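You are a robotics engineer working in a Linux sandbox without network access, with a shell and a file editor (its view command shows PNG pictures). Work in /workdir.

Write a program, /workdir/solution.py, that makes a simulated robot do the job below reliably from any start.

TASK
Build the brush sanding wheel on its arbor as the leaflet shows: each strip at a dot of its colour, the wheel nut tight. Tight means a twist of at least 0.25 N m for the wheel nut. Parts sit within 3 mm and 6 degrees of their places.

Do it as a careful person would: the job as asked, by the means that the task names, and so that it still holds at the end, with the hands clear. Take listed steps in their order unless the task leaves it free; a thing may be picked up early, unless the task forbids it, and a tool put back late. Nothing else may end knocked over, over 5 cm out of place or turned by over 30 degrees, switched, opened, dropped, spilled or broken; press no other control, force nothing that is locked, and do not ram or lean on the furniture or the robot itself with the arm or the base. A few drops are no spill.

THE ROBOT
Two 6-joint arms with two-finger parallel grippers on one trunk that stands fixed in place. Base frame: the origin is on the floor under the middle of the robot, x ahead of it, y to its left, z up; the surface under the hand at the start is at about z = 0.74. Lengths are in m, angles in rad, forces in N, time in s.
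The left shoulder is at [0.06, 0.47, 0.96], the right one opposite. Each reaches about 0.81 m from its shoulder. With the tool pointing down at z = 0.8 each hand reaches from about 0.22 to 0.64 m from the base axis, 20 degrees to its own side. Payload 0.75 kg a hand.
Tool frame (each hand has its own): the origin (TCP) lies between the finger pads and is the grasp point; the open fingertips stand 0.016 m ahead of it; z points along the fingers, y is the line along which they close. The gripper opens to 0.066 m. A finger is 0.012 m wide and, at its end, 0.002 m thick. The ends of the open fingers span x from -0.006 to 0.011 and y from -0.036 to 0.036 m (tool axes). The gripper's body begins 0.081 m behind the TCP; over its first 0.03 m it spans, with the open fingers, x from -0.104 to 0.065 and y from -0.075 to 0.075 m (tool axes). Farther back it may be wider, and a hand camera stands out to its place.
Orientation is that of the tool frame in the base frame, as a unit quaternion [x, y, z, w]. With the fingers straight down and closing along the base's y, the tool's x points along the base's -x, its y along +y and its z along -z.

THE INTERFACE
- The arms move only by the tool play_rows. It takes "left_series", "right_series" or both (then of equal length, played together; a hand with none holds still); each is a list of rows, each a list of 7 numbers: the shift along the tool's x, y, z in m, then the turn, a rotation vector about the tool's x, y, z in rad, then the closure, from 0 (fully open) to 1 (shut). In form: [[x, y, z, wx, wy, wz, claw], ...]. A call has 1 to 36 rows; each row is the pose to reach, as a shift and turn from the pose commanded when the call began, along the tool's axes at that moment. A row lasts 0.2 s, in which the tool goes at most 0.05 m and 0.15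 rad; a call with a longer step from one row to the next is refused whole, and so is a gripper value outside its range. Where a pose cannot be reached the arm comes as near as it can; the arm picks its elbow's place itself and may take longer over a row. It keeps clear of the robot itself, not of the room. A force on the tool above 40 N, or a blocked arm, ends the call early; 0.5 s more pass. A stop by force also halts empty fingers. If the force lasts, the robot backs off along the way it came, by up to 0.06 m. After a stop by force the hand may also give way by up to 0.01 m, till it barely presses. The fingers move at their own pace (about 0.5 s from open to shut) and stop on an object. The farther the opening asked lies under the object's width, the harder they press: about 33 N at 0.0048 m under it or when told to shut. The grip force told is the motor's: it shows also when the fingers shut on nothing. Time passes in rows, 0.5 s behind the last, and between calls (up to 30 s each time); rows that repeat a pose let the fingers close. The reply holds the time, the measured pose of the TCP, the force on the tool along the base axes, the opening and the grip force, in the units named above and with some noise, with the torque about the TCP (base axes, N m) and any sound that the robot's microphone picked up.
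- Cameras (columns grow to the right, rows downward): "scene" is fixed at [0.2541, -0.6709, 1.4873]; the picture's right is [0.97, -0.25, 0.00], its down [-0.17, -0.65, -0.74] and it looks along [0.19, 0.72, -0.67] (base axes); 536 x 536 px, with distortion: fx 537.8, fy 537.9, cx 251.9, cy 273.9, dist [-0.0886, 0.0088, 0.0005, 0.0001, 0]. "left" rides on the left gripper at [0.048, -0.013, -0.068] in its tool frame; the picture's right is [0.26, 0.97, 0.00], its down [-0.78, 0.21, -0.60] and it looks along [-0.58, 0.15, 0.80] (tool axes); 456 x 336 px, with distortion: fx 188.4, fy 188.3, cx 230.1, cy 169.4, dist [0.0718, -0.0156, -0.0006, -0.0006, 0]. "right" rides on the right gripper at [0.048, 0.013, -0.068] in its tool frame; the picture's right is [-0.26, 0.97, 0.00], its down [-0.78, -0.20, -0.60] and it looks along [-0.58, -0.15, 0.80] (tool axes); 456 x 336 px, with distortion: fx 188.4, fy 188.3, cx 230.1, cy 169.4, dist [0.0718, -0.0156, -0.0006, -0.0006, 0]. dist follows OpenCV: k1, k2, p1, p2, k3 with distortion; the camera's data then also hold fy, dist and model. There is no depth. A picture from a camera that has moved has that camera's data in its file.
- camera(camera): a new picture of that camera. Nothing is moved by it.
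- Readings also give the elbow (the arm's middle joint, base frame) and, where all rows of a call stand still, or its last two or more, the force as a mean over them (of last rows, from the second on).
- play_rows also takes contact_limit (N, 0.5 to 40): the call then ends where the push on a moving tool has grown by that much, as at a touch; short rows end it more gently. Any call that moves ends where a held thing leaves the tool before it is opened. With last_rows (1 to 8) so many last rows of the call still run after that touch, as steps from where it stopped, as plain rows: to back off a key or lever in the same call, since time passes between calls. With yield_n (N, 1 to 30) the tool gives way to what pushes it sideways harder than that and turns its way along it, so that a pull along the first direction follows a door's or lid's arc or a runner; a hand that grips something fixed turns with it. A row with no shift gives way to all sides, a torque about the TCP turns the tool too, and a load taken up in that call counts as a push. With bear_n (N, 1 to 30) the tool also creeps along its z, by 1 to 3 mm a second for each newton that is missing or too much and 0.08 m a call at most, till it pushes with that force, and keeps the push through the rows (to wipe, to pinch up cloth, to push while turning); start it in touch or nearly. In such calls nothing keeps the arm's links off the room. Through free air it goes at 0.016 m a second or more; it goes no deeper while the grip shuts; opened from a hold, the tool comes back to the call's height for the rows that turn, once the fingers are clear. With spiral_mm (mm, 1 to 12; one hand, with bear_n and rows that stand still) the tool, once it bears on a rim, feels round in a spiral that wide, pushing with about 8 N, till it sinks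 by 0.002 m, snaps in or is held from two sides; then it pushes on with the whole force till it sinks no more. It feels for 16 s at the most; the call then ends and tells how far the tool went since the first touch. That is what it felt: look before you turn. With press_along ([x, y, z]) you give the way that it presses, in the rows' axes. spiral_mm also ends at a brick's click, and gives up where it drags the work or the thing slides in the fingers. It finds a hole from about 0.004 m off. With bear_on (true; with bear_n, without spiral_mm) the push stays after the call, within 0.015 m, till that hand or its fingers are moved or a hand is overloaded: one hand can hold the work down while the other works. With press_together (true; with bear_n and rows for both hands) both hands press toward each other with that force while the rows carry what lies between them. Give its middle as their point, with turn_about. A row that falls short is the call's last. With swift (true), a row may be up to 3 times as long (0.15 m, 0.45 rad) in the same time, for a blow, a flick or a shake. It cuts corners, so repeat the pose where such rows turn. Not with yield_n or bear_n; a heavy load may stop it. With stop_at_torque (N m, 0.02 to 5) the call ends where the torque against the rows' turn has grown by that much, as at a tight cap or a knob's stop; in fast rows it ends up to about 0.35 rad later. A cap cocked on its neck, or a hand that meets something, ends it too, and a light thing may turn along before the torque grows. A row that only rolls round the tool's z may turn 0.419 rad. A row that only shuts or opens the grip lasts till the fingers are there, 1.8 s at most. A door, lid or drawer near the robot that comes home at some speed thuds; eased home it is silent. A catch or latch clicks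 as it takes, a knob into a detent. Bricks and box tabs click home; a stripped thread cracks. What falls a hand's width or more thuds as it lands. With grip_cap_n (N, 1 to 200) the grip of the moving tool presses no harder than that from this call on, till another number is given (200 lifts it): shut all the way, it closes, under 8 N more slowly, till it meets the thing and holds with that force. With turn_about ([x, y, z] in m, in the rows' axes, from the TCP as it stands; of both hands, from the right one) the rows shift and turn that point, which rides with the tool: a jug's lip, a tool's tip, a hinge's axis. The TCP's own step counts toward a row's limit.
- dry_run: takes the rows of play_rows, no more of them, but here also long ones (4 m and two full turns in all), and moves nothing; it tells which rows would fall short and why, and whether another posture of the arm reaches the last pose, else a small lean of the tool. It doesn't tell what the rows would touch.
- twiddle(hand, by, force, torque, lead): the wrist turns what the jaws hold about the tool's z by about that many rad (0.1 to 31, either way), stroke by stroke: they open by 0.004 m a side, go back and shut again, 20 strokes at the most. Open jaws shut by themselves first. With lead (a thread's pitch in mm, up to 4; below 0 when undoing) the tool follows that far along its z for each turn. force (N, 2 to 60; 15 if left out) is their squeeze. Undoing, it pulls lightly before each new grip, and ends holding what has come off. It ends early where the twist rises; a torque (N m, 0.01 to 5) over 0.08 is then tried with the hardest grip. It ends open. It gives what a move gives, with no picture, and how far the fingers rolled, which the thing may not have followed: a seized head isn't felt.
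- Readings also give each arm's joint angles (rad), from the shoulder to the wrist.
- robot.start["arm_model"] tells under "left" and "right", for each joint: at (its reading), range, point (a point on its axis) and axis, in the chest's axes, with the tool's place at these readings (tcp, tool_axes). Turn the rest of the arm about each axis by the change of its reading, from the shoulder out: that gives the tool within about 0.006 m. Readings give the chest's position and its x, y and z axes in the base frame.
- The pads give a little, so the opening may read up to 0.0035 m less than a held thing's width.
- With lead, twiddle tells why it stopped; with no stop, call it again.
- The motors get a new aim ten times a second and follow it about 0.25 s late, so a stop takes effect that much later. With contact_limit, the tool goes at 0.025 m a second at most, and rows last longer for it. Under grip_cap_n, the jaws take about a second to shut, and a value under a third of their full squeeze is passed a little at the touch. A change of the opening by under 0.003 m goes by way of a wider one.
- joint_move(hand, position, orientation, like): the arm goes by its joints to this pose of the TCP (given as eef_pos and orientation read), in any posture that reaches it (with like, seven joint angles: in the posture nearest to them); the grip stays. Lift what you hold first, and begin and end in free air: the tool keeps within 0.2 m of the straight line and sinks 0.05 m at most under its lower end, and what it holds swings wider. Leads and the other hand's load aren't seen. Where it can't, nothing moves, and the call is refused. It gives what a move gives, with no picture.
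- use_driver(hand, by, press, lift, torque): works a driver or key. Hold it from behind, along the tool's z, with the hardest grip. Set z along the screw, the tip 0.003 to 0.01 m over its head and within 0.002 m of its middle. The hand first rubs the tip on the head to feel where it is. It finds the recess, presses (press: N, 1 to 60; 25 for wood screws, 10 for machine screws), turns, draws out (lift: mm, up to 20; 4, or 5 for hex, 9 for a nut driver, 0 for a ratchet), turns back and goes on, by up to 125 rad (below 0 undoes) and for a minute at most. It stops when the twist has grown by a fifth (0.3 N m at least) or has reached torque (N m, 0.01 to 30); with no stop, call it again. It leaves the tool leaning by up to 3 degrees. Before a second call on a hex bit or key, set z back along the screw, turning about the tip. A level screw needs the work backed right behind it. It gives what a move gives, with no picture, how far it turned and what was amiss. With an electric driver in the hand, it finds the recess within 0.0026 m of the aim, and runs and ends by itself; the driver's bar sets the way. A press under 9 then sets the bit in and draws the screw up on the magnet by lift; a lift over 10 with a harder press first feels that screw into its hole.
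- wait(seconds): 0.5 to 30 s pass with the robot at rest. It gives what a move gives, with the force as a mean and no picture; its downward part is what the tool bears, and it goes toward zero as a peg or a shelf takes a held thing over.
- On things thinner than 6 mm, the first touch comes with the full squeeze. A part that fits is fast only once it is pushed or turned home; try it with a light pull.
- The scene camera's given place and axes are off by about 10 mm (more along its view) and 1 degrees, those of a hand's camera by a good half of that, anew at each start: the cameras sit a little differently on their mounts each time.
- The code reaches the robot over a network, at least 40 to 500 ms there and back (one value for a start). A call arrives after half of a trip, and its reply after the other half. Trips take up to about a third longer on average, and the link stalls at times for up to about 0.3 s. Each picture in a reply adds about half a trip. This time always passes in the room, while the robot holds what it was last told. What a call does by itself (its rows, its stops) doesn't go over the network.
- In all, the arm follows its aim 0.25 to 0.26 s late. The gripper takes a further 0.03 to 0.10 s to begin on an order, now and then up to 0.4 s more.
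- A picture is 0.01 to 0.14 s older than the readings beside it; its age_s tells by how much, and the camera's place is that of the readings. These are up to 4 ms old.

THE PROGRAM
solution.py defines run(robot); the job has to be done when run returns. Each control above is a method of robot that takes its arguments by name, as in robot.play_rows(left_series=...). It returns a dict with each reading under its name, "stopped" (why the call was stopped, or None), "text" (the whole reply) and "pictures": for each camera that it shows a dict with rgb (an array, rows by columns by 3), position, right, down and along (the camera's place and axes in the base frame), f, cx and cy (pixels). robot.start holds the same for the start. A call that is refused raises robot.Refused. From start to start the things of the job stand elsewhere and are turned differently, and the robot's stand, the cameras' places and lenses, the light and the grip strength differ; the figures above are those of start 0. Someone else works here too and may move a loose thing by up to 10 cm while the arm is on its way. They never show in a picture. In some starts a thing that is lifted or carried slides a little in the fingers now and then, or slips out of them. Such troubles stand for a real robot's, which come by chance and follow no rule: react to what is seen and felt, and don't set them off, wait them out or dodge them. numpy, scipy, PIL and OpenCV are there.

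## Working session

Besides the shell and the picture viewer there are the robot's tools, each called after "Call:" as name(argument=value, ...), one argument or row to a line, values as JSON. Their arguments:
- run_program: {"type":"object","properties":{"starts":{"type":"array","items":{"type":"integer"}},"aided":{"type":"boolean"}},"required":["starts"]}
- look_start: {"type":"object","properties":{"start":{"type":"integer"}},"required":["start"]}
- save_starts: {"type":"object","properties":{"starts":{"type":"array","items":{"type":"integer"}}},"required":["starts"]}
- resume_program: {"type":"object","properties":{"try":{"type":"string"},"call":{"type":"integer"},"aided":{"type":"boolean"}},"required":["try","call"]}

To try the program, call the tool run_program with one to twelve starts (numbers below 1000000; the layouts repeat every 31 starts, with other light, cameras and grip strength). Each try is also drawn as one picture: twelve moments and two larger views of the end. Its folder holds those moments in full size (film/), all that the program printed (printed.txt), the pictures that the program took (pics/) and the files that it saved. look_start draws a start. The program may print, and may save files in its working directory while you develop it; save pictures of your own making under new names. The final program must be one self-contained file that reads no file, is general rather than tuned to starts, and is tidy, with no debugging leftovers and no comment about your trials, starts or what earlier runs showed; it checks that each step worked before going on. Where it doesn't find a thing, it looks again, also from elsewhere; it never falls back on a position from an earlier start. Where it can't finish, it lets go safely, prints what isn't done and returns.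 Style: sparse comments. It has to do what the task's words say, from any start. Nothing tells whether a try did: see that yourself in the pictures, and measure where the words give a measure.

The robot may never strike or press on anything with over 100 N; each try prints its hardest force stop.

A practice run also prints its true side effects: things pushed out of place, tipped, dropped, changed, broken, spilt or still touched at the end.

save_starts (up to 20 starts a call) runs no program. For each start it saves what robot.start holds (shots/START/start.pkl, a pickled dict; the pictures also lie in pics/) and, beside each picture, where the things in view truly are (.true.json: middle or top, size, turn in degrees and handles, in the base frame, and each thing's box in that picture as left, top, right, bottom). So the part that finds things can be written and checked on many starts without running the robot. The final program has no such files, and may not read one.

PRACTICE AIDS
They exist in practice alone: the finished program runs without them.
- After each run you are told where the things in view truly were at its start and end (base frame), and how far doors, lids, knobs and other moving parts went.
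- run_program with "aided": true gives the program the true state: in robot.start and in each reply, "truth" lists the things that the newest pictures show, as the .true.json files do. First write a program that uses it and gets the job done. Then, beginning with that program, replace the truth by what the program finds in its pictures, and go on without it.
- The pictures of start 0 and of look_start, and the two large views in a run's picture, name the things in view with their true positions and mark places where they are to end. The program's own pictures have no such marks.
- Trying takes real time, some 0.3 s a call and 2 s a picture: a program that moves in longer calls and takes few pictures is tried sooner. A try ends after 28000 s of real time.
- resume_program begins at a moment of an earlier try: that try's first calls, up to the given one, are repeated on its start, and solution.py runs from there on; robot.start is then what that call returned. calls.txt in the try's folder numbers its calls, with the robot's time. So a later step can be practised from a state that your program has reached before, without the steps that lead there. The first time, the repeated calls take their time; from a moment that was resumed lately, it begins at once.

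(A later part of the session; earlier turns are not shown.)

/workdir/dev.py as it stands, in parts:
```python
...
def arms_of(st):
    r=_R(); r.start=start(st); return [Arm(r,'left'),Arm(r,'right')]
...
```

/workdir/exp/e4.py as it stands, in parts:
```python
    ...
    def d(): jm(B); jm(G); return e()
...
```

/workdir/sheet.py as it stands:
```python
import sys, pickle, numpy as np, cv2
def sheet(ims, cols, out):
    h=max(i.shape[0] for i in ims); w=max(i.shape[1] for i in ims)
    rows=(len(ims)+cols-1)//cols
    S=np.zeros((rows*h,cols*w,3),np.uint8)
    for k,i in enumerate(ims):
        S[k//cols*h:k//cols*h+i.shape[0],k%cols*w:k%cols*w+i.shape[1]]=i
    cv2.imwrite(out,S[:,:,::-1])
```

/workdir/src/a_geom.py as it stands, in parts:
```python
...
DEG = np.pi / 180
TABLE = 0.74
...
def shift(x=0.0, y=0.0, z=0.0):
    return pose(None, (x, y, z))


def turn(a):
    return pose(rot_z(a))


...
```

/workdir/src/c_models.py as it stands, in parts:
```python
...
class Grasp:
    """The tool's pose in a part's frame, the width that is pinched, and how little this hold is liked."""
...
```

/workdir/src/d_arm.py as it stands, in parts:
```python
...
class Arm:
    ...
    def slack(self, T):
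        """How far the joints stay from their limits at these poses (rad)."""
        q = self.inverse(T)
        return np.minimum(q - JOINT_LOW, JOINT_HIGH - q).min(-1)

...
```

View /workdir/start0/pics/000_scene.png

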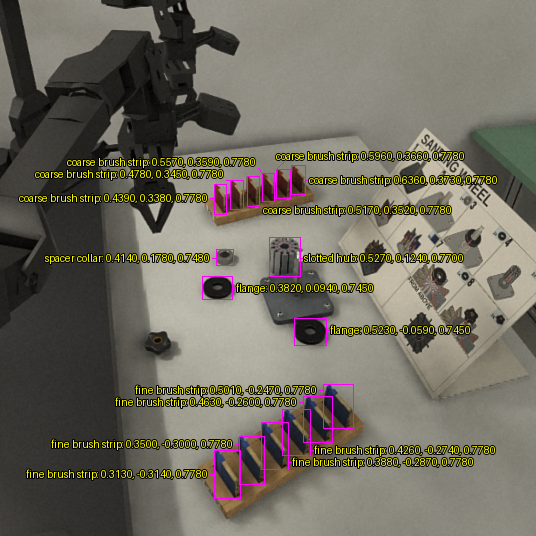

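```bash
cd /workdir && cat exp/e4.py exp/e5.py mock.py; cat runs/012_start23/out.txt | tail -40; ls runs; ls shots | head -40
```

```text
def gB(side,th): return pose(leaning(side*np.pi/2,th),(0.025,0,0.051))@shift(z=-0.007)
def experiment(r):
    c=Cell(r); c.begin(); c.unknown=[Block(shift(z=TABLE),0.1,half=(2,2))]; arm=c.arms[0]
    np.set_printoptions(precision=2)
    T=shift(0.52,0.03,0.92)@turn(210*DEG)@shift(0.022)@gB(-1,0.5); c.travel(arm,T)
    q=arm.inverse(T); up=arm.inverse(shift(z=0.008)@T); way=np.where(q<up,-1.,1.)
    B=arm.order(up-way*BACK_OFF,-way); M=arm.order(up,way); G=arm.order(q,way)
    def e(): return np.r_[arm.T[:3,3]-T[:3,3],to_vec(arm.T@inv(T))[3:]]*1000
    def jm(C):
        arm.take(r.joint_move(hand=arm.side,position=C[:3,3].tolist(),orientation=Rotation.from_matrix(C[:3,:3]).as_quat().tolist(),like=np.insert(q,2,0).tolist())); arm.command=C
    def test(name,f,n=10):
        E=[]; t0=r.last['t']
        for k in range(n): E.append(f())
        E=np.array(E); say(name,'t',round((r.last['t']-t0)/n,1),'mean',E.mean(0),'sd',E.std(0,ddof=1)); r.extra[name]=E
    def a(): arm.play([B,B,M,blend(M,G,.5),G]); return e()
    def b(): arm.play([B,B,M,blend(M,G,.5),G]+[G]*5); return e()
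    def cc(): jm(B); jm(M); jm(G); return e()
    def d(): jm(B); jm(G); return e()
    def f(): arm.play([B,B,M]); e1=e(); arm.play([blend(M,G,.5),G]); e2=e(); arm.play([G]); e3=e(); arm.play([G]*4); return np.r_[e1[:3],e2[:3],e3[:3],e()[:3]]
    def g(): arm.play([B,B,M]); arm.play([blend(M,G,k/10) for k in range(1,11)]); return e()
    def h(): arm.play([B,B,M]); arm.play([G],contact_limit=30); return e()
    for n,fn in (('rows',a),('hold',b),('jm3',cc),('jm2',d),('split',f),('slow',g),('limit',h)): test(n,fn)
    say(r.extra['split'])
def gB(side,th): return pose(leaning(side*np.pi/2,th),(0.025,0,0.051))@shift(z=-0.007)
def experiment(r):
    c=Cell(r); c.begin(); c.unknown=[Block(shift(z=TABLE),0.1,half=(2,2))]; arm=c.arms[0]
    np.set_printoptions(precision=2)
    T=shift(0.52,0.03,0.92)@turn(210*DEG)@shift(0.022)@gB(-1,0.5); c.travel(arm,T)
    q=arm.inverse(T); up=arm.inverse(shift(z=0.008)@T); way=np.where(q<up,-1.,1.)
    B=arm.order(up-way*BACK_OFF,-way); M=arm.order(up,way); G=arm.order(q,way)
    def e(): return np.r_[arm.T[:3,3]-T[:3,3],to_vec(arm.T@inv(T))[3:]]*1000
    def jm(C):
        arm.take(r.joint_move(hand=arm.side,position=C[:3,3].tolist(),orientation=Rotation.from_matrix(C[:3,:3]).as_quat().tolist(),like=np.insert(q,2,0).tolist())); arm.command=C
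    def test(name,f,n=10):
        E=[]; t0=r.last['t']
        for k in range(n): E.append(f())
        E=np.array(E); say(name,'t',round((r.last['t']-t0)/n,1),'mean',E.mean(0),'sd',E.std(0,ddof=1)); r.extra[name]=E
    def ramp(A,C,n): return [blend(A,C,k/n) for k in range(1,n+1)]
    H=blend(M,G,0.6); U=arm.order(arm.inverse(shift(z=0.01)@T),-way); U2=arm.order(arm.inverse(shift(z=0.01)@T),way)
    def v1(): jm(B); jm(H); e1=e(); arm.play(ramp(H,G,4)); return np.r_[e1[:3],e()[:3]]
    def v2(): arm.play(ramp(G,B,6)+ramp(B,M,8)+ramp(M,G,16)); return e()
    def v3(): arm.play([B,B,M]+ramp(M,G,25)); return e()
    def v4(): arm.play(ramp(G,U,5)+ramp(U,U2,5)+ramp(U2,G,12)); return e()
    def v5(): arm.play([B,B,M]+ramp(M,blend(M,G,0.03),12)); e1=e(); arm.play(ramp(M,G,4)); return np.r_[e1[:3],e()[:3]]
    def v6(): arm.play([B,B,M]+ramp(M,H,12)); e1=e(); arm.play(ramp(H,G,4)); return np.r_[e1[:3],e()[:3]]
    for n,fn in (('jm+rows',v1),('gentle',v2),('25',v3),('plain',v4),('decay',v5),('12+4',v6)): test(n,fn)
    for n in ('jm+rows','decay','12+4'): E=r.extra[n]; say(n,'change sd',(E[:,3:]-E[:,:3]).std(0,ddof=1))
import sys,os,pickle,runpy,json
from kin import *
class Mock:
    class Refused(Exception): pass
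    def __init__(s,n):
        s.start=pickle.load(open(f'/workdir/shots/{n}/start.pkl','rb')); s.T={h:rd(s.start,h) for h in SG}; s.q={h:q6(s.start,h) for h in SG}; s.c={h:0 for h in SG}; s.t=0
        s.start['truth']=json.load(open(f'/workdir/shots/{n}/pics/000_scene.true.json'))
        s.X={}
        for h in SG:
            p=s.start['pictures'][h]; s.X[h]=np.linalg.inv(s.T[h])@pose(np.array([p['right'],p['down'],p['along']]).T,p['position'])
    def rep(s):
        r={k:v for k,v in s.start.items() if k!='arm_model'}; r['text']=''; r['t']=s.t
        for h in SG:
            r[h+'_eef_pos']=s.T[h][:3,3].tolist(); r[h+'_orientation']=Rot.from_matrix(s.T[h][:3,:3]).as_quat().tolist(); r[h+'_joint angles']=np.insert(s.q[h],2,0).tolist(); r[h+'_gripper_width']=0.066*(1-s.c[h])
        return r
    def set(s,h,T,like=None):
        like=s.q[h] if like is None else like
        q=min((ik(h,T,f) for f in (0,1)),key=lambda q:np.abs(q-like).sum())
        if (q<LO).any() or (q>HI).any(): print('LIMIT',h,q.round(2))
        s.T[h]=T; s.q[h]=q
    def joint_move(s,hand,position,orientation,like=None):
        s.set(hand,pose(Rot.from_quat(orientation).as_matrix(),position),None if like is None else np.delete(like,2)); return s.rep()
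    def play_rows(s,**kw):
        for h in SG:
            R=kw.get(h+'_series')
            if R:
                assert len(R)<=36; T0=s.T[h]; p=np.zeros(6); s.t+=0.2*len(R)+0.7
                for r in R:
                    r=np.array(r); assert 0<=r[6]<=1 and np.linalg.norm(r[:3]-p[:3])<=0.05 and (Rot.from_rotvec(p[3:]).inv()*Rot.from_rotvec(r[3:6])).magnitude()<=0.15,(r,p); p=r[:6]
                    s.set(h,T0@pose(Rot.from_rotvec(r[3:6]).as_matrix(),r[:3])); s.c[h]=r[6]
        return s.rep()
    def camera(s,camera):
        p=dict(s.start['pictures'][camera]); C=s.T[camera]@s.X[camera]
        p.update(position=C[:3,3],right=C[:3,0],down=C[:3,1],along=C[:3,2]); print('look',camera,s.T[camera][:3,3].round(3),s.T[camera][:3,2].round(2),s.q[camera].round(2),round(s.t))
        return {'pictures':{camera:p},'truth':s.start['truth']}
    def wait(s,seconds): return s.rep()
if __name__=='__main__':
    m=Mock(int(sys.argv[1])); f=runpy.run_path('/workdir/solution.py')['run']; os.chdir('/tmp'); f(m)
 = True
>spot . wheel nut @52 t81
 = True
>spot . spacer collar @52 t81
 = True
== checkpoint stock call 52 t 80.8
hub [545.1 -123.7 739.6 -20]
flange [488.3 161.3 740.2 0]
flange [419.4 0.4 739.0 0]
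wheel nut [427.6 -78.0 738.8 43]
spacer collar [617.1 -69.5 740.1 -0]
rack [569.5 306.0 740.0 6]
rack [511.0 -299.7 740.0 13]
plate [574.6 36.5 740.1 1] [array([ 12.5,  -0.3,   0.8, -52.5,   7.3,  30.2]), array([ 23.3,   3. ,   0.7, -39.8, -32.3,   1.4])]
>slide_on spacer collar 0.0124 @52 t81
 >route spacer collar . 0.1368 @52 t81
  ! Failed no hold takes the spacer collar to its place
 ! Failed no hold takes the spacer collar to its place
Traceback (most recent call last):
  File "solution.py", line 1453, in run
    try: experiment(r)
         ~~~~~~~~~~^^^
  File "solution.py", line 1441, in experiment
    job.slide_on(t,h); h+=kind.block.top; checkpoint(job,kind.name)
    ~~~~~~~~~~~~^^^^^
  File "solution.py", line 1400, in g
    res=f(self,*a,**k)
  File "solution.py", line 1296, in slide_on
    arm, grasp, seat, _ = self.fetch(thing, [seat], STUD_TOP - height + 0.025)
                          ~~~~~~~~~~^^^^^^^^^^^^^^^^^^^^^^^^^^^^^^^^^^^^^^^^^^
  File "solution.py", line 1261, in fetch
    arm, grasp, turned, target, number = self.route(thing, goals, rise)
                                         ~~~~~~~~~~^^^^^^^^^^^^^^^^^^^^
  File "solution.py", line 1400, in g
    res=f(self,*a,**k)
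  File "solution.py", line 1191, in route
    raise Failed(f"no hold takes the {thing.kind.name} to its place")
<run_path>.Failed: no hold takes the spacer collar to its place

real 95 cpu 20 robot 80.8
002_start1
004_start0
005_start0
005_start1
005_start2
006_start0
007_start0
008_start14
009_start14
009_start22
009_start9
010_start0
010_start12
010_start14
011_start14
011_start3
012_start0
012_start14
012_start23
013_start14
014_start14
014_start5
0
1
10
11
12
13
14
15
16
17
18
19
2
20
21
22
23
24
25
26
27
28
29
3
30
4
5
6
7
8
9
```

```bash
cd /workdir && cat runs/012_start14/out.txt | cut -c1-170 | sed -n 1,175p; cat shots/23/pics/*scene*.true.json | head -c 1800; cat lay.py
```

```text
>spot . hub @52 t100
 = True
>spot . flange @52 t100
 = True
>spot . flange @52 t100
 = True
>spot . wheel nut @52 t100
 = True
>spot . spacer collar @52 t100
 = True
== checkpoint stock call 52 t 99.7
hub [435.2 138.6 740.0 -3]
flange [551.5 -167.6 739.5 0]
flange [554.1 143.8 739.3 -0]
wheel nut [409.9 -91.9 739.9 33]
spacer collar [433.8 -14.2 740.2 -0]
rack [534.8 334.4 740.0 10]
rack [450.6 -284.5 740.0 8]
plate [532.6 33.2 740.5 0] [array([  6.2,   0.8,  -4.4, -21.9, -33.2,  25. ]), array([-13.4,  -1.1,   1.5,  33.6, -38.8,   1.3])]
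>slide_on spacer collar 0.0124 @52 t100
 >route spacer collar . 0.1368 @52 t100
  = (left g(0,40) [0.0 0.0 0.0 160] [532.6 33.2 752.9 160] 0)
 >pick left spacer collar g(0,40) [0.0 0.0 0.0 160] @52 t100
  miss [-1.3 -0.1 -0.6] rot [-3.7  4.6  0.3]
  see#24 spacer collar 0.58 85 [ 1.   2.2  0.5 -8.6  0.8 -0. ]
  miss [-1.6 -0.1 -1.5] rot [-3.4  1.9  4.9]
  miss [1.  0.3 0.1] rot [ 4.8 -1.  -0.6]
  >grip 0 @57 t126
   = 0.0347
 miss [-1.1  1.2 -2.1] rot [ 5.4  2.5 -0. ]
 >check_hold left @61 t134
  see#25 spacer collar 0.64 76 [ -1.1   0.1  -2.4  16.8 -54.4   0. ]
  see#25 spacer collar 0.64 79 [  0.8   0.6  -0.3  10.7 -76.5  -0. ]
  see#25 spacer collar 0.66 76 [-2.6  0.1 -2.6 15.1 62.7  0. ]
 >enter left [532.6 33.2 844.7 160] 0.001 0.005 @63 t136
  miss [0.1 0.6 0.4] rot [-4.9  2.6  1. ]
  >sunk left [532.6 33.2 844.7 160] @65 t140
   = 0.007029
  >sunk left [532.6 33.2 844.7 160] @65 t140
   = 0.007029
  = True
 >let_go left 0.058 @66 t144
  >grip 0.0383 0.0423 0.058 @66 t144
   = 0.0584
 see#26 spacer collar 0.65 86 [ 0.7  0.9  1.2 -5.6  4.8  0.8]
== checkpoint spacer collar call 69 t 148.8
>slide_on flange 0.0284 @69 t149
 >route flange . 0.1208 @69 t149
  = (right g(0,40) [0.0 0.0 0.0 170] [532.6 33.2 768.9 -130] 0)
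 >pick right flange g(0,40) [0.0 0.0 0.0 170] @69 t149
  miss [-0.4  2.5 -0.6] rot [9.2 0.7 2.2]
  see#27 flange 0.75 80 [-0.1  0.  -0.3  4.   4.9  0. ]
  miss [ 0.3 -1.4 -0.1] rot [-4.7  0.1 -5.4]
  >grip 0 @74 t168
   = 0.0568
 miss [-1.5 -0.6 -2.1] rot [-3.5  4.9  0. ]
 >check_hold right @78 t179
  see#28 flange 0.70 74 [-0.1 -0.   0.4  7.6  9.4  0. ]
 >enter right [532.6 33.2 844.7 -130] 0.001 0.005 @80 t181
  miss [-1.   1.  -0.3] rot [ 1.5 -2.   2.2]
  miss [ 2.4 -0.4 -0.3] rot [ 0.7 -1.7 -2.4]
  miss [-0.3 -0.9 -0.4] rot [-2.3  3.2  0.1]
  >sunk right [532.6 33.2 844.7 -130] @84 t189
   = 0.006793
  >sunk right [532.6 33.2 844.7 -130] @84 t189
   = 0.006793
  = True
 >let_go right 0.066 @85 t192
  >grip 0.0608 0.0648 0.066 @85 t192
   = 0.0647
 see#29 flange 0.62 80 [-0.1  0.1  0.9  1.8  8.4  0.2]
== checkpoint flange call 88 t 195.8
>slide_on hub 0.0384 @88 t196
 >route hub . 0.1108 @88 t196
  = (left g(15,30) [0.0 0.0 0.0 60] [532.6 33.2 778.9 120] 0)
 >pick left hub g(15,30) [0.0 0.0 0.0 60] @88 t196
  miss [ 0.8 -1.1  0.7] rot [ 4.  -5.3 -4.7]
  see#30 hub 0.87 308 [ 0.6 -0.1 -0.5 -1.1 -4.5  0.8]
  miss [-1.4  0.3 -1.3] rot [0.  3.4 1.5]
  miss [1.1 0.1 0.4] rot [ 0.4 -1.6 -0.1]
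  >grip 0 @94 t216
   = 0.0574
 miss [ 0.   1.6 -2.2] rot [ 5.6  4.7 -2.4]
 >check_hold left @98 t226
  see#31 hub 0.86 305 [ 1.   0.3 -0.  -1.2 -1.  12.1]
 >enter left [532.6 33.2 844.7 120] 0.001 0.005 @100 t228
  miss [ 0.2 -0.2 -0.7] rot [-0.7 -0.2 -2.1]
  >sunk left [532.6 33.2 844.7 120] @102 t232
   = 0.006961
  >sunk left [532.6 33.2 844.7 120] @102 t232
   = 0.006961
  = True
 >let_go left 0.066 @103 t236
  >grip 0.0614 0.0654 0.066 @103 t236
   = 0.0657
 see#32 hub 0.80 306 [-0.1  0.4  1.  -3.  -1.6 -4.4]
== checkpoint hub call 106 t 239.4
== checkpoint parked call 107 t 245.2
>fit_strip coarse strip hub . @107 t245
 >route coarse strip . 0.05 @107 t245
  = (left g(89,30) [0.0 0.0 0.0 0] [532.6 55.3 813.9 90] 1)
 >pick left coarse strip g(89,30) [0.0 0.0 0.0 0] @107 t245
  miss [ 1.4 -0.9 -2.6] rot [2.  1.4 2.4]
  see#33 coarse strip 0.73 286 [ 3.5 -0.7 -1.4  8.9 18.7 35.7]
  miss [ 2.6 -1.4  2. ] rot [-5.7 -8.8 -0.3]
  miss [0.7 0.8 0.4] rot [ 0.7 -4.3  1.7]
  >grip 0 @112 t259
   = 0.0535
 miss [-0.2  1.5 -2.3] rot [ 3.9  5.5 -0.5]
 >check_hold left @116 t272
  see#34 coarse strip 0.87 278 [-0.6  1.2  0.7  0.8 12.3 11.1]
 see#34 hub 0.56 161 [ 0.2 -0.6  0.8 -0.1  2.1 -7. ]
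 >enter left [533.0 54.6 839.6 90] 0.0007 0.0035 @117 t272
  miss [ 0.3  0.2 -0.5] rot [ 5.3 -2.3 -1.5]
  >sunk left [533.0 54.6 839.6 90] @119 t277
   = 0.005194
  >sunk left [533.0 54.6 839.6 90] @119 t277
   = 0.005194
  = True
 >sunk left [533.0 54.6 839.6 90] @120 t279
  = 0.02434
 >check_hold left @120 t279
  see#35 coarse strip 0.81 297 [ 0.1 -0.2  0.1 -4.6 -1.8 16.4]
 see#35 hub 0.77 209 [ 0.   0.5 -0.1 -0.6 -4.3 13.1]
 >let_go left 0.066 @121 t279
  >grip 0.0575 0.0615 0.066 @121 t279
   = 0.066
 = 3
== checkpoint red0 call 124 t 283.3
>fit_strip coarse strip hub . @124 t283
 >route coarse strip . 0.05 @124 t283
  = (left g(-90,25) [0.0 0.0 0.0 0] [513.5 22.1 813.9 -150] 2)
 >pick left coarse strip g(-90,25) [0.0 0.0 0.0 0] @124 t283
  miss [0.1 1.2 3. ] rot [-2.9 -1.4 -0.2]
  see#37 coarse strip 0.66 260 [ 2.9 -0.3 -0.1 -5.2 20.9 28. ]
  miss [-0.  -0.4  0.9] rot [ 6.   1.9 -0.7]
  >grip 0 @128 t293
   = 0.0535
 miss [-0.7 -1.9 -2.6] rot [-0.3  0.4 -2.4]
 >check_hold left @132 t304
  see#38 coarse strip 0.82 247 [-1.  -0.1  0.1  3.3 29.4  2.8]
 see#38 hub 0.83 251 [-1.1  0.5  1.3  0.9  2.7  6.6]
 >enter left [512.6 22.4 840.2 -150] 0.0007 0.0035 @133 t304
  miss [-1.1  1.6 -1.6] rot [ 0.9 -0.8  0.8]
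  miss [-0.1  1.1 -1.6] rot [3.2 0.2 2.7]
  miss [-2.3  0.9 -3.3] rot [ 5.3  5.7 -1.6]
  >sunk left [512.6 22.4 840.2 -150] @137 t312
   = 0.00168
  >sunk left [512.6 22.4 840.2 -150] @138 t319
   = 0.002611
  = False
 miss [ 0.1 -1.5  1.4] rot [-4.5  2.5  2. ]
 >check_hold left @139 t321
  see#39 coarse strip 0.82 247 [  0.1  -3.6   0.2 -79.5  -4.  -11.5]
 see#39 hub 0.77 240 [ -1.    0.3   1.2   2.6   1.9 -62.1]
 >enter left [511.9 23.4 840.1 -153] 0.0007 0.0035 @140 t321
  miss [ 0.8 -0.7 -0.6] rot [-3.8 -4.9 -2.7]
  miss [ 0.6  2.1 -0. ] rot [7.6 3.4 1.8]
  miss [-0.  -0.9  2.4] rot [-0.4 -1.9 -0.1]
  >sunk left [511.9 23.4 840.1 -153] @144 t330
   = 0.00199
  >sunk left [511.9 23.4 840.1 -153] @145 t337
   = 0.002159
  = False
 miss [-1.  -1.4 -3.2] rot [-1.5  3.4 -1.4]
 >check_hold left @146 t339
  see#40 coarse strip 0.81 247 [ 0.2 -0.1 -0.1 -4.9 -4.3 -1.7]
 see#40 hub 0.82 256 [ -0.9   0.4   1.3   1.9   2.4 -63.4]
 >enter left [512.1 23.6 840.2 -154] 0.0007 0.0035 @147 t339
  miss [1.6 1.2 0.2] rot [ 4.5  2.6 -0.2]
  miss [-1.   0.1  2.5] rot [-6.   0.   4.4]
  miss [0.3 0.1 0.2] rot [ 0.1 -2.7 -5.2]
  >sunk left [512.1 23.6 840.2 -154] @151 t348
   = 0.007215
  >sunk left [512.1 23.6 840.2 -154] @151 t348
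{"time_s": 0.0, "things": [{"name": "spacer collar", "centre": [0.618, -0.074, 0.748], "size": [0.036, 0.036, 0.016], "yaw": -100.0, "tilt": 0, "foot_top_z": [0.74, 0.756], "box": [311, 305, 332, 326]}, {"name": "flange", "centre": [0.491, 0.159, 0.745], "size": [0.058, 0.058, 0.01], "yaw": 146.0, "tilt": 0, "foot_top_z": [0.74, 0.75], "box": [206, 237, 234, 260]}, {"name": "flange", "centre": [0.418, -0.004, 0.745], "size": [0.058, 0.058, 0.01], "yaw": 170.0, "tilt": 0, "foot_top_z": [0.74, 0.75], "box": [191, 302, 222, 329]}, {"name": "slotted hub", "centre": [0.544, -0.127, 0.77], "size": [0.058, 0.058, 0.06], "yaw": -111.0, "tilt": 0, "foot_top_z": [0.74, 0.8], "box": [278, 317, 314, 365]}, {"name": "coarse brush strip", "centre": [0.478, 0.292, 0.778], "size": [0.054, 0.007, 0.06], "yaw": -84.0, "tilt": 1, "foot_top_z": [0.747, 0.808], "box": [192, 194, 203, 211]}, {"name": "coarse brush strip", "centre": [0.518, 0.296, 0.778], "size": [0.054, 0.007, 0.06], "yaw": -84.0, "tilt": 1, "foot_top_z": [0.747, 0.808], "box": [211, 198, 220, 207]}, {"name": "coarse brush strip", "centre": [0.557, 0.3, 0.778], "size": [0.054, 0.007, 0.06], "yaw": -84.0, "tilt": 1, "foot_top_z": [0.747, 0.808], "box": [228, 179, 237, 201]}, {"name": "coarse brush strip", "centre": [0.597, 0.304, 0.778], "size": [0.054, 0.007, 0.06], "yaw": -84.0, "tilt": 1, "foot_top_z": [0.747, 0.808], "box": [241, 166, 254, 197]}, {"name": "coarse brush strip", "centre": [0.637, 0.308, 0.778], "size": [0.054, 0.007, 0.06], "yaw": -84.0, "tilt": 1, "foot_top_z": [0.747, 0.808], "box": [257, 162, 270, 192]}, {"name": "coarse brush strip", "centre": [0.677, 0.312, 0.778], "size": [0.054, 0.007, 0.06], "yaw": -84.0, "tilt": 1, "foot_top_z": [0.747, 0.808], "box": [273, 158, 286, 188]}, {"name": "fine brush strimport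 json, pickle, numpy as np
for s in range(31):
    T={}
    for c in ['scene','left','right']:
        for t in json.load(open(f'shots/{s}/pics/000_{c}.true.json'))['things']:
            T[(t['name'],tuple(t['centre']))]=t
    d=pickle.load(open(f'shots/{s}/start.pkl','rb'))
    print('==',s,'cam',d['pictures']['scene']['position'],'f',d['pictures']['scene']['f'],d['pictures']['scene']['rgb'].shape, d['pictures']['left']['f'], d['chest position'])
    o=[]
    for n in sorted(set(k[0] for k in T)):
        L=sorted([t for k,t in T.items() if k[0]==n],key=lambda t:t['centre'])
        if 'strip' in n:
            print('   ',n,len(L),L[0]['centre'],L[-1]['centre'],set(t['yaw'] for t in L),L[0]['size'])
        else:
            for t in L: o.append(f"{n} {t['centre']} {t['size']} {t['yaw']}")
    print('   ',' | '.join(o))
```

```bash
cd /workdir && python3 lay.py | grep -v '^==' | cut -c1-420 | head -12; ls v | head -50; cat ana.py | head -30; ls -la *.pkl *.json *.npy 2>/dev/null
```

```text
    coarse brush strip 6 [0.439, 0.338, 0.778] [0.636, 0.373, 0.778] {-80.0} [0.054, 0.007, 0.06]
    fine brush strip 6 [0.313, -0.314, 0.778] [0.501, -0.247, 0.778] {-71.0} [0.054, 0.007, 0.06]
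    flange [0.382, 0.094, 0.745] [0.058, 0.058, 0.01] -7.0 | flange [0.523, -0.059, 0.745] [0.058, 0.058, 0.01] 138.0 | slotted hub [0.527, 0.124, 0.77] [0.058, 0.058, 0.06] -1.0 | spacer collar [0.414, 0.178, 0.748] [0.036, 0.036, 0.016] -41.0
    coarse brush strip 6 [0.424, 0.357, 0.778] [0.622, 0.383, 0.778] {-82.0} [0.054, 0.007, 0.06]
    fine brush strip 6 [0.459, -0.29, 0.778] [0.658, -0.311, 0.778] {-96.0} [0.054, 0.007, 0.06]
    flange [0.425, 0.116, 0.745] [0.058, 0.058, 0.01] 68.0 | flange [0.713, 0.277, 0.745] [0.058, 0.058, 0.01] -107.0 | slotted hub [0.543, -0.167, 0.77] [0.058, 0.058, 0.06] -50.0 | spacer collar [0.258, 0.111, 0.748] [0.036, 0.036, 0.016] -56.0
    coarse brush strip 6 [0.372, 0.305, 0.778] [0.566, 0.35, 0.778] {-77.0} [0.054, 0.007, 0.06]
    fine brush strip 6 [0.503, -0.274, 0.778] [0.702, -0.283, 0.778] {-93.0} [0.054, 0.007, 0.06]
    flange [0.312, 0.138, 0.745] [0.058, 0.058, 0.01] -126.0 | flange [0.755, 0.361, 0.745] [0.058, 0.058, 0.01] 153.0 | slotted hub [0.46, -0.078, 0.77] [0.058, 0.058, 0.06] -62.0 | spacer collar [0.426, 0.141, 0.748] [0.036, 0.036, 0.016] -26.0
    coarse brush strip 6 [0.328, 0.179, 0.778] [0.502, 0.279, 0.778] {-60.0} [0.054, 0.007, 0.06]
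    fine brush strip 6 [0.509, -0.315, 0.778] [0.708, -0.298, 0.778] {-85.0} [0.054, 0.007, 0.06]
    flange [0.598, 0.266, 0.745] [0.058, 0.058, 0.01] -62.0 | flange [0.606, 0.106, 0.745] [0.058, 0.058, 0.01] -76.0 | slotted hub [0.442, 0.448, 0.77] [0.058, 0.058, 0.06] -59.0 | spacer collar [0.436, 0.086, 0.748] [0.036, 0.036, 0.016] 128.0
a.png
b.png
base14.pkl
base22.pkl
base9.pkl
c.png
fing.pkl
fing_items.pkl
from dev import *
def replay(run):
    """yield per play_rows call: side, list of commanded joint vectors (reading space), final q, tag, index"""
    L=log(run); arms=arms_of(0); A={a.side:a for a in arms}; cmd={}; out=[]; last={}
    for i,(n,kw,rep,tag) in enumerate(L['log']):
        if n=='joint_move': cmd[kw['hand']]=pose(Rotation.from_quat(kw['orientation']).as_matrix(),kw['position'])
        if n=='play_rows':
            for h in A:
                if h+'_series' in kw and h in cmd:
                    C=[cmd[h]@to_pose(r[:6]) for r in kw[h+'_series']]; cmd[h]=C[-1]
                    out.append(dict(i=i+1,side=h,qc=A[h].inverse(np.array(C)@PADS),q=A[h].inverse(rd(rep,h)@PADS),q0=last.get(h),tag=tag,t=rep['t'],rep=rep))
        if 'left_eef_pos' in rep:
            for h in A: last[h]=A[h].inverse(rd(rep,h)@PADS)
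    return out
if __name__=='__main__':
  for c in replay(sys.argv[1]):
    if c['tag']=='enter' and len(c['qc'])==6 and c['i']>int(sys.argv[2]):
        qc=c['qc']; 
        if np.abs(qc[0]-qc[1]).max()<1e-6: print(c['i'],'way',np.sign(qc[2]-qc[1]).astype(int),'step',((qc[-1]-qc[-2])*1000).round(1),'lag',((c['q']-qc[-1])*1000).round(1))
```

```bash
cd /workdir && cat > t.py <<'E'
from dev import *
arms=arms_of(0)
for plate in ((0.525,0.032),(0.55,0.124),(0.58,0.048),(0.526,-0.002)):
  for arm in arms:
    out=[]
    for lean in (25,30,35,40,45,50,55):
        g=Grasp(np.array([-0.006,0,0.012]),0,lean*DEG,0.043)
        b=np.arange(0,360,2)*DEG
        T=np.array([shift(*plate,TABLE+0.118)@turn(a)@g.T for a in b])
        ok=arm.slack(T)>0.04
        out.append('%d:%d'%(lean,ok.sum()*2)+('[%d..%d]'%(b[ok].min()/DEG,b[ok].max()/DEG) if ok.any() else ''))
    print(plate,arm.side,*out)
E
python3 t.py
```

```text
(0.525, 0.032) left 25:96[90..184] 30:112[82..192] 35:120[78..196] 40:126[74..198] 45:132[72..202] 50:108[72..202] 55:102[72..202]
(0.525, 0.032) right 25:0 30:26[216..239] 35:64[196..258] 40:80[188..266] 45:92[182..272] 50:96[178..276] 55:78[178..278]
(0.55, 0.124) left 25:154[68..220] 30:158[66..222] 35:160[66..224] 40:160[66..224] 45:140[66..224] 50:130[66..224] 55:132[66..224]
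(0.55, 0.124) right 25:0 30:0 35:0 40:0 45:0 50:0 55:0
(0.58, 0.048) left 25:0 30:64[110..172] 35:84[100..182] 40:96[94..188] 45:104[90..192] 50:96[86..196] 55:84[86..196]
(0.58, 0.048) right 25:0 30:0 35:0 40:0 45:24[214..236] 50:48[202..248] 55:60[196..254]
(0.526, -0.002) left 25:40[116..154] 30:76[98..172] 35:92[90..180] 40:104[84..186] 45:112[80..190] 50:98[78..192] 55:88[78..192]
(0.526, -0.002) right 25:48[202..248] 30:80[186..264] 35:96[178..272] 40:108[172..278] 45:112[170..280] 50:96[168..282] 55:92[166..284]
```

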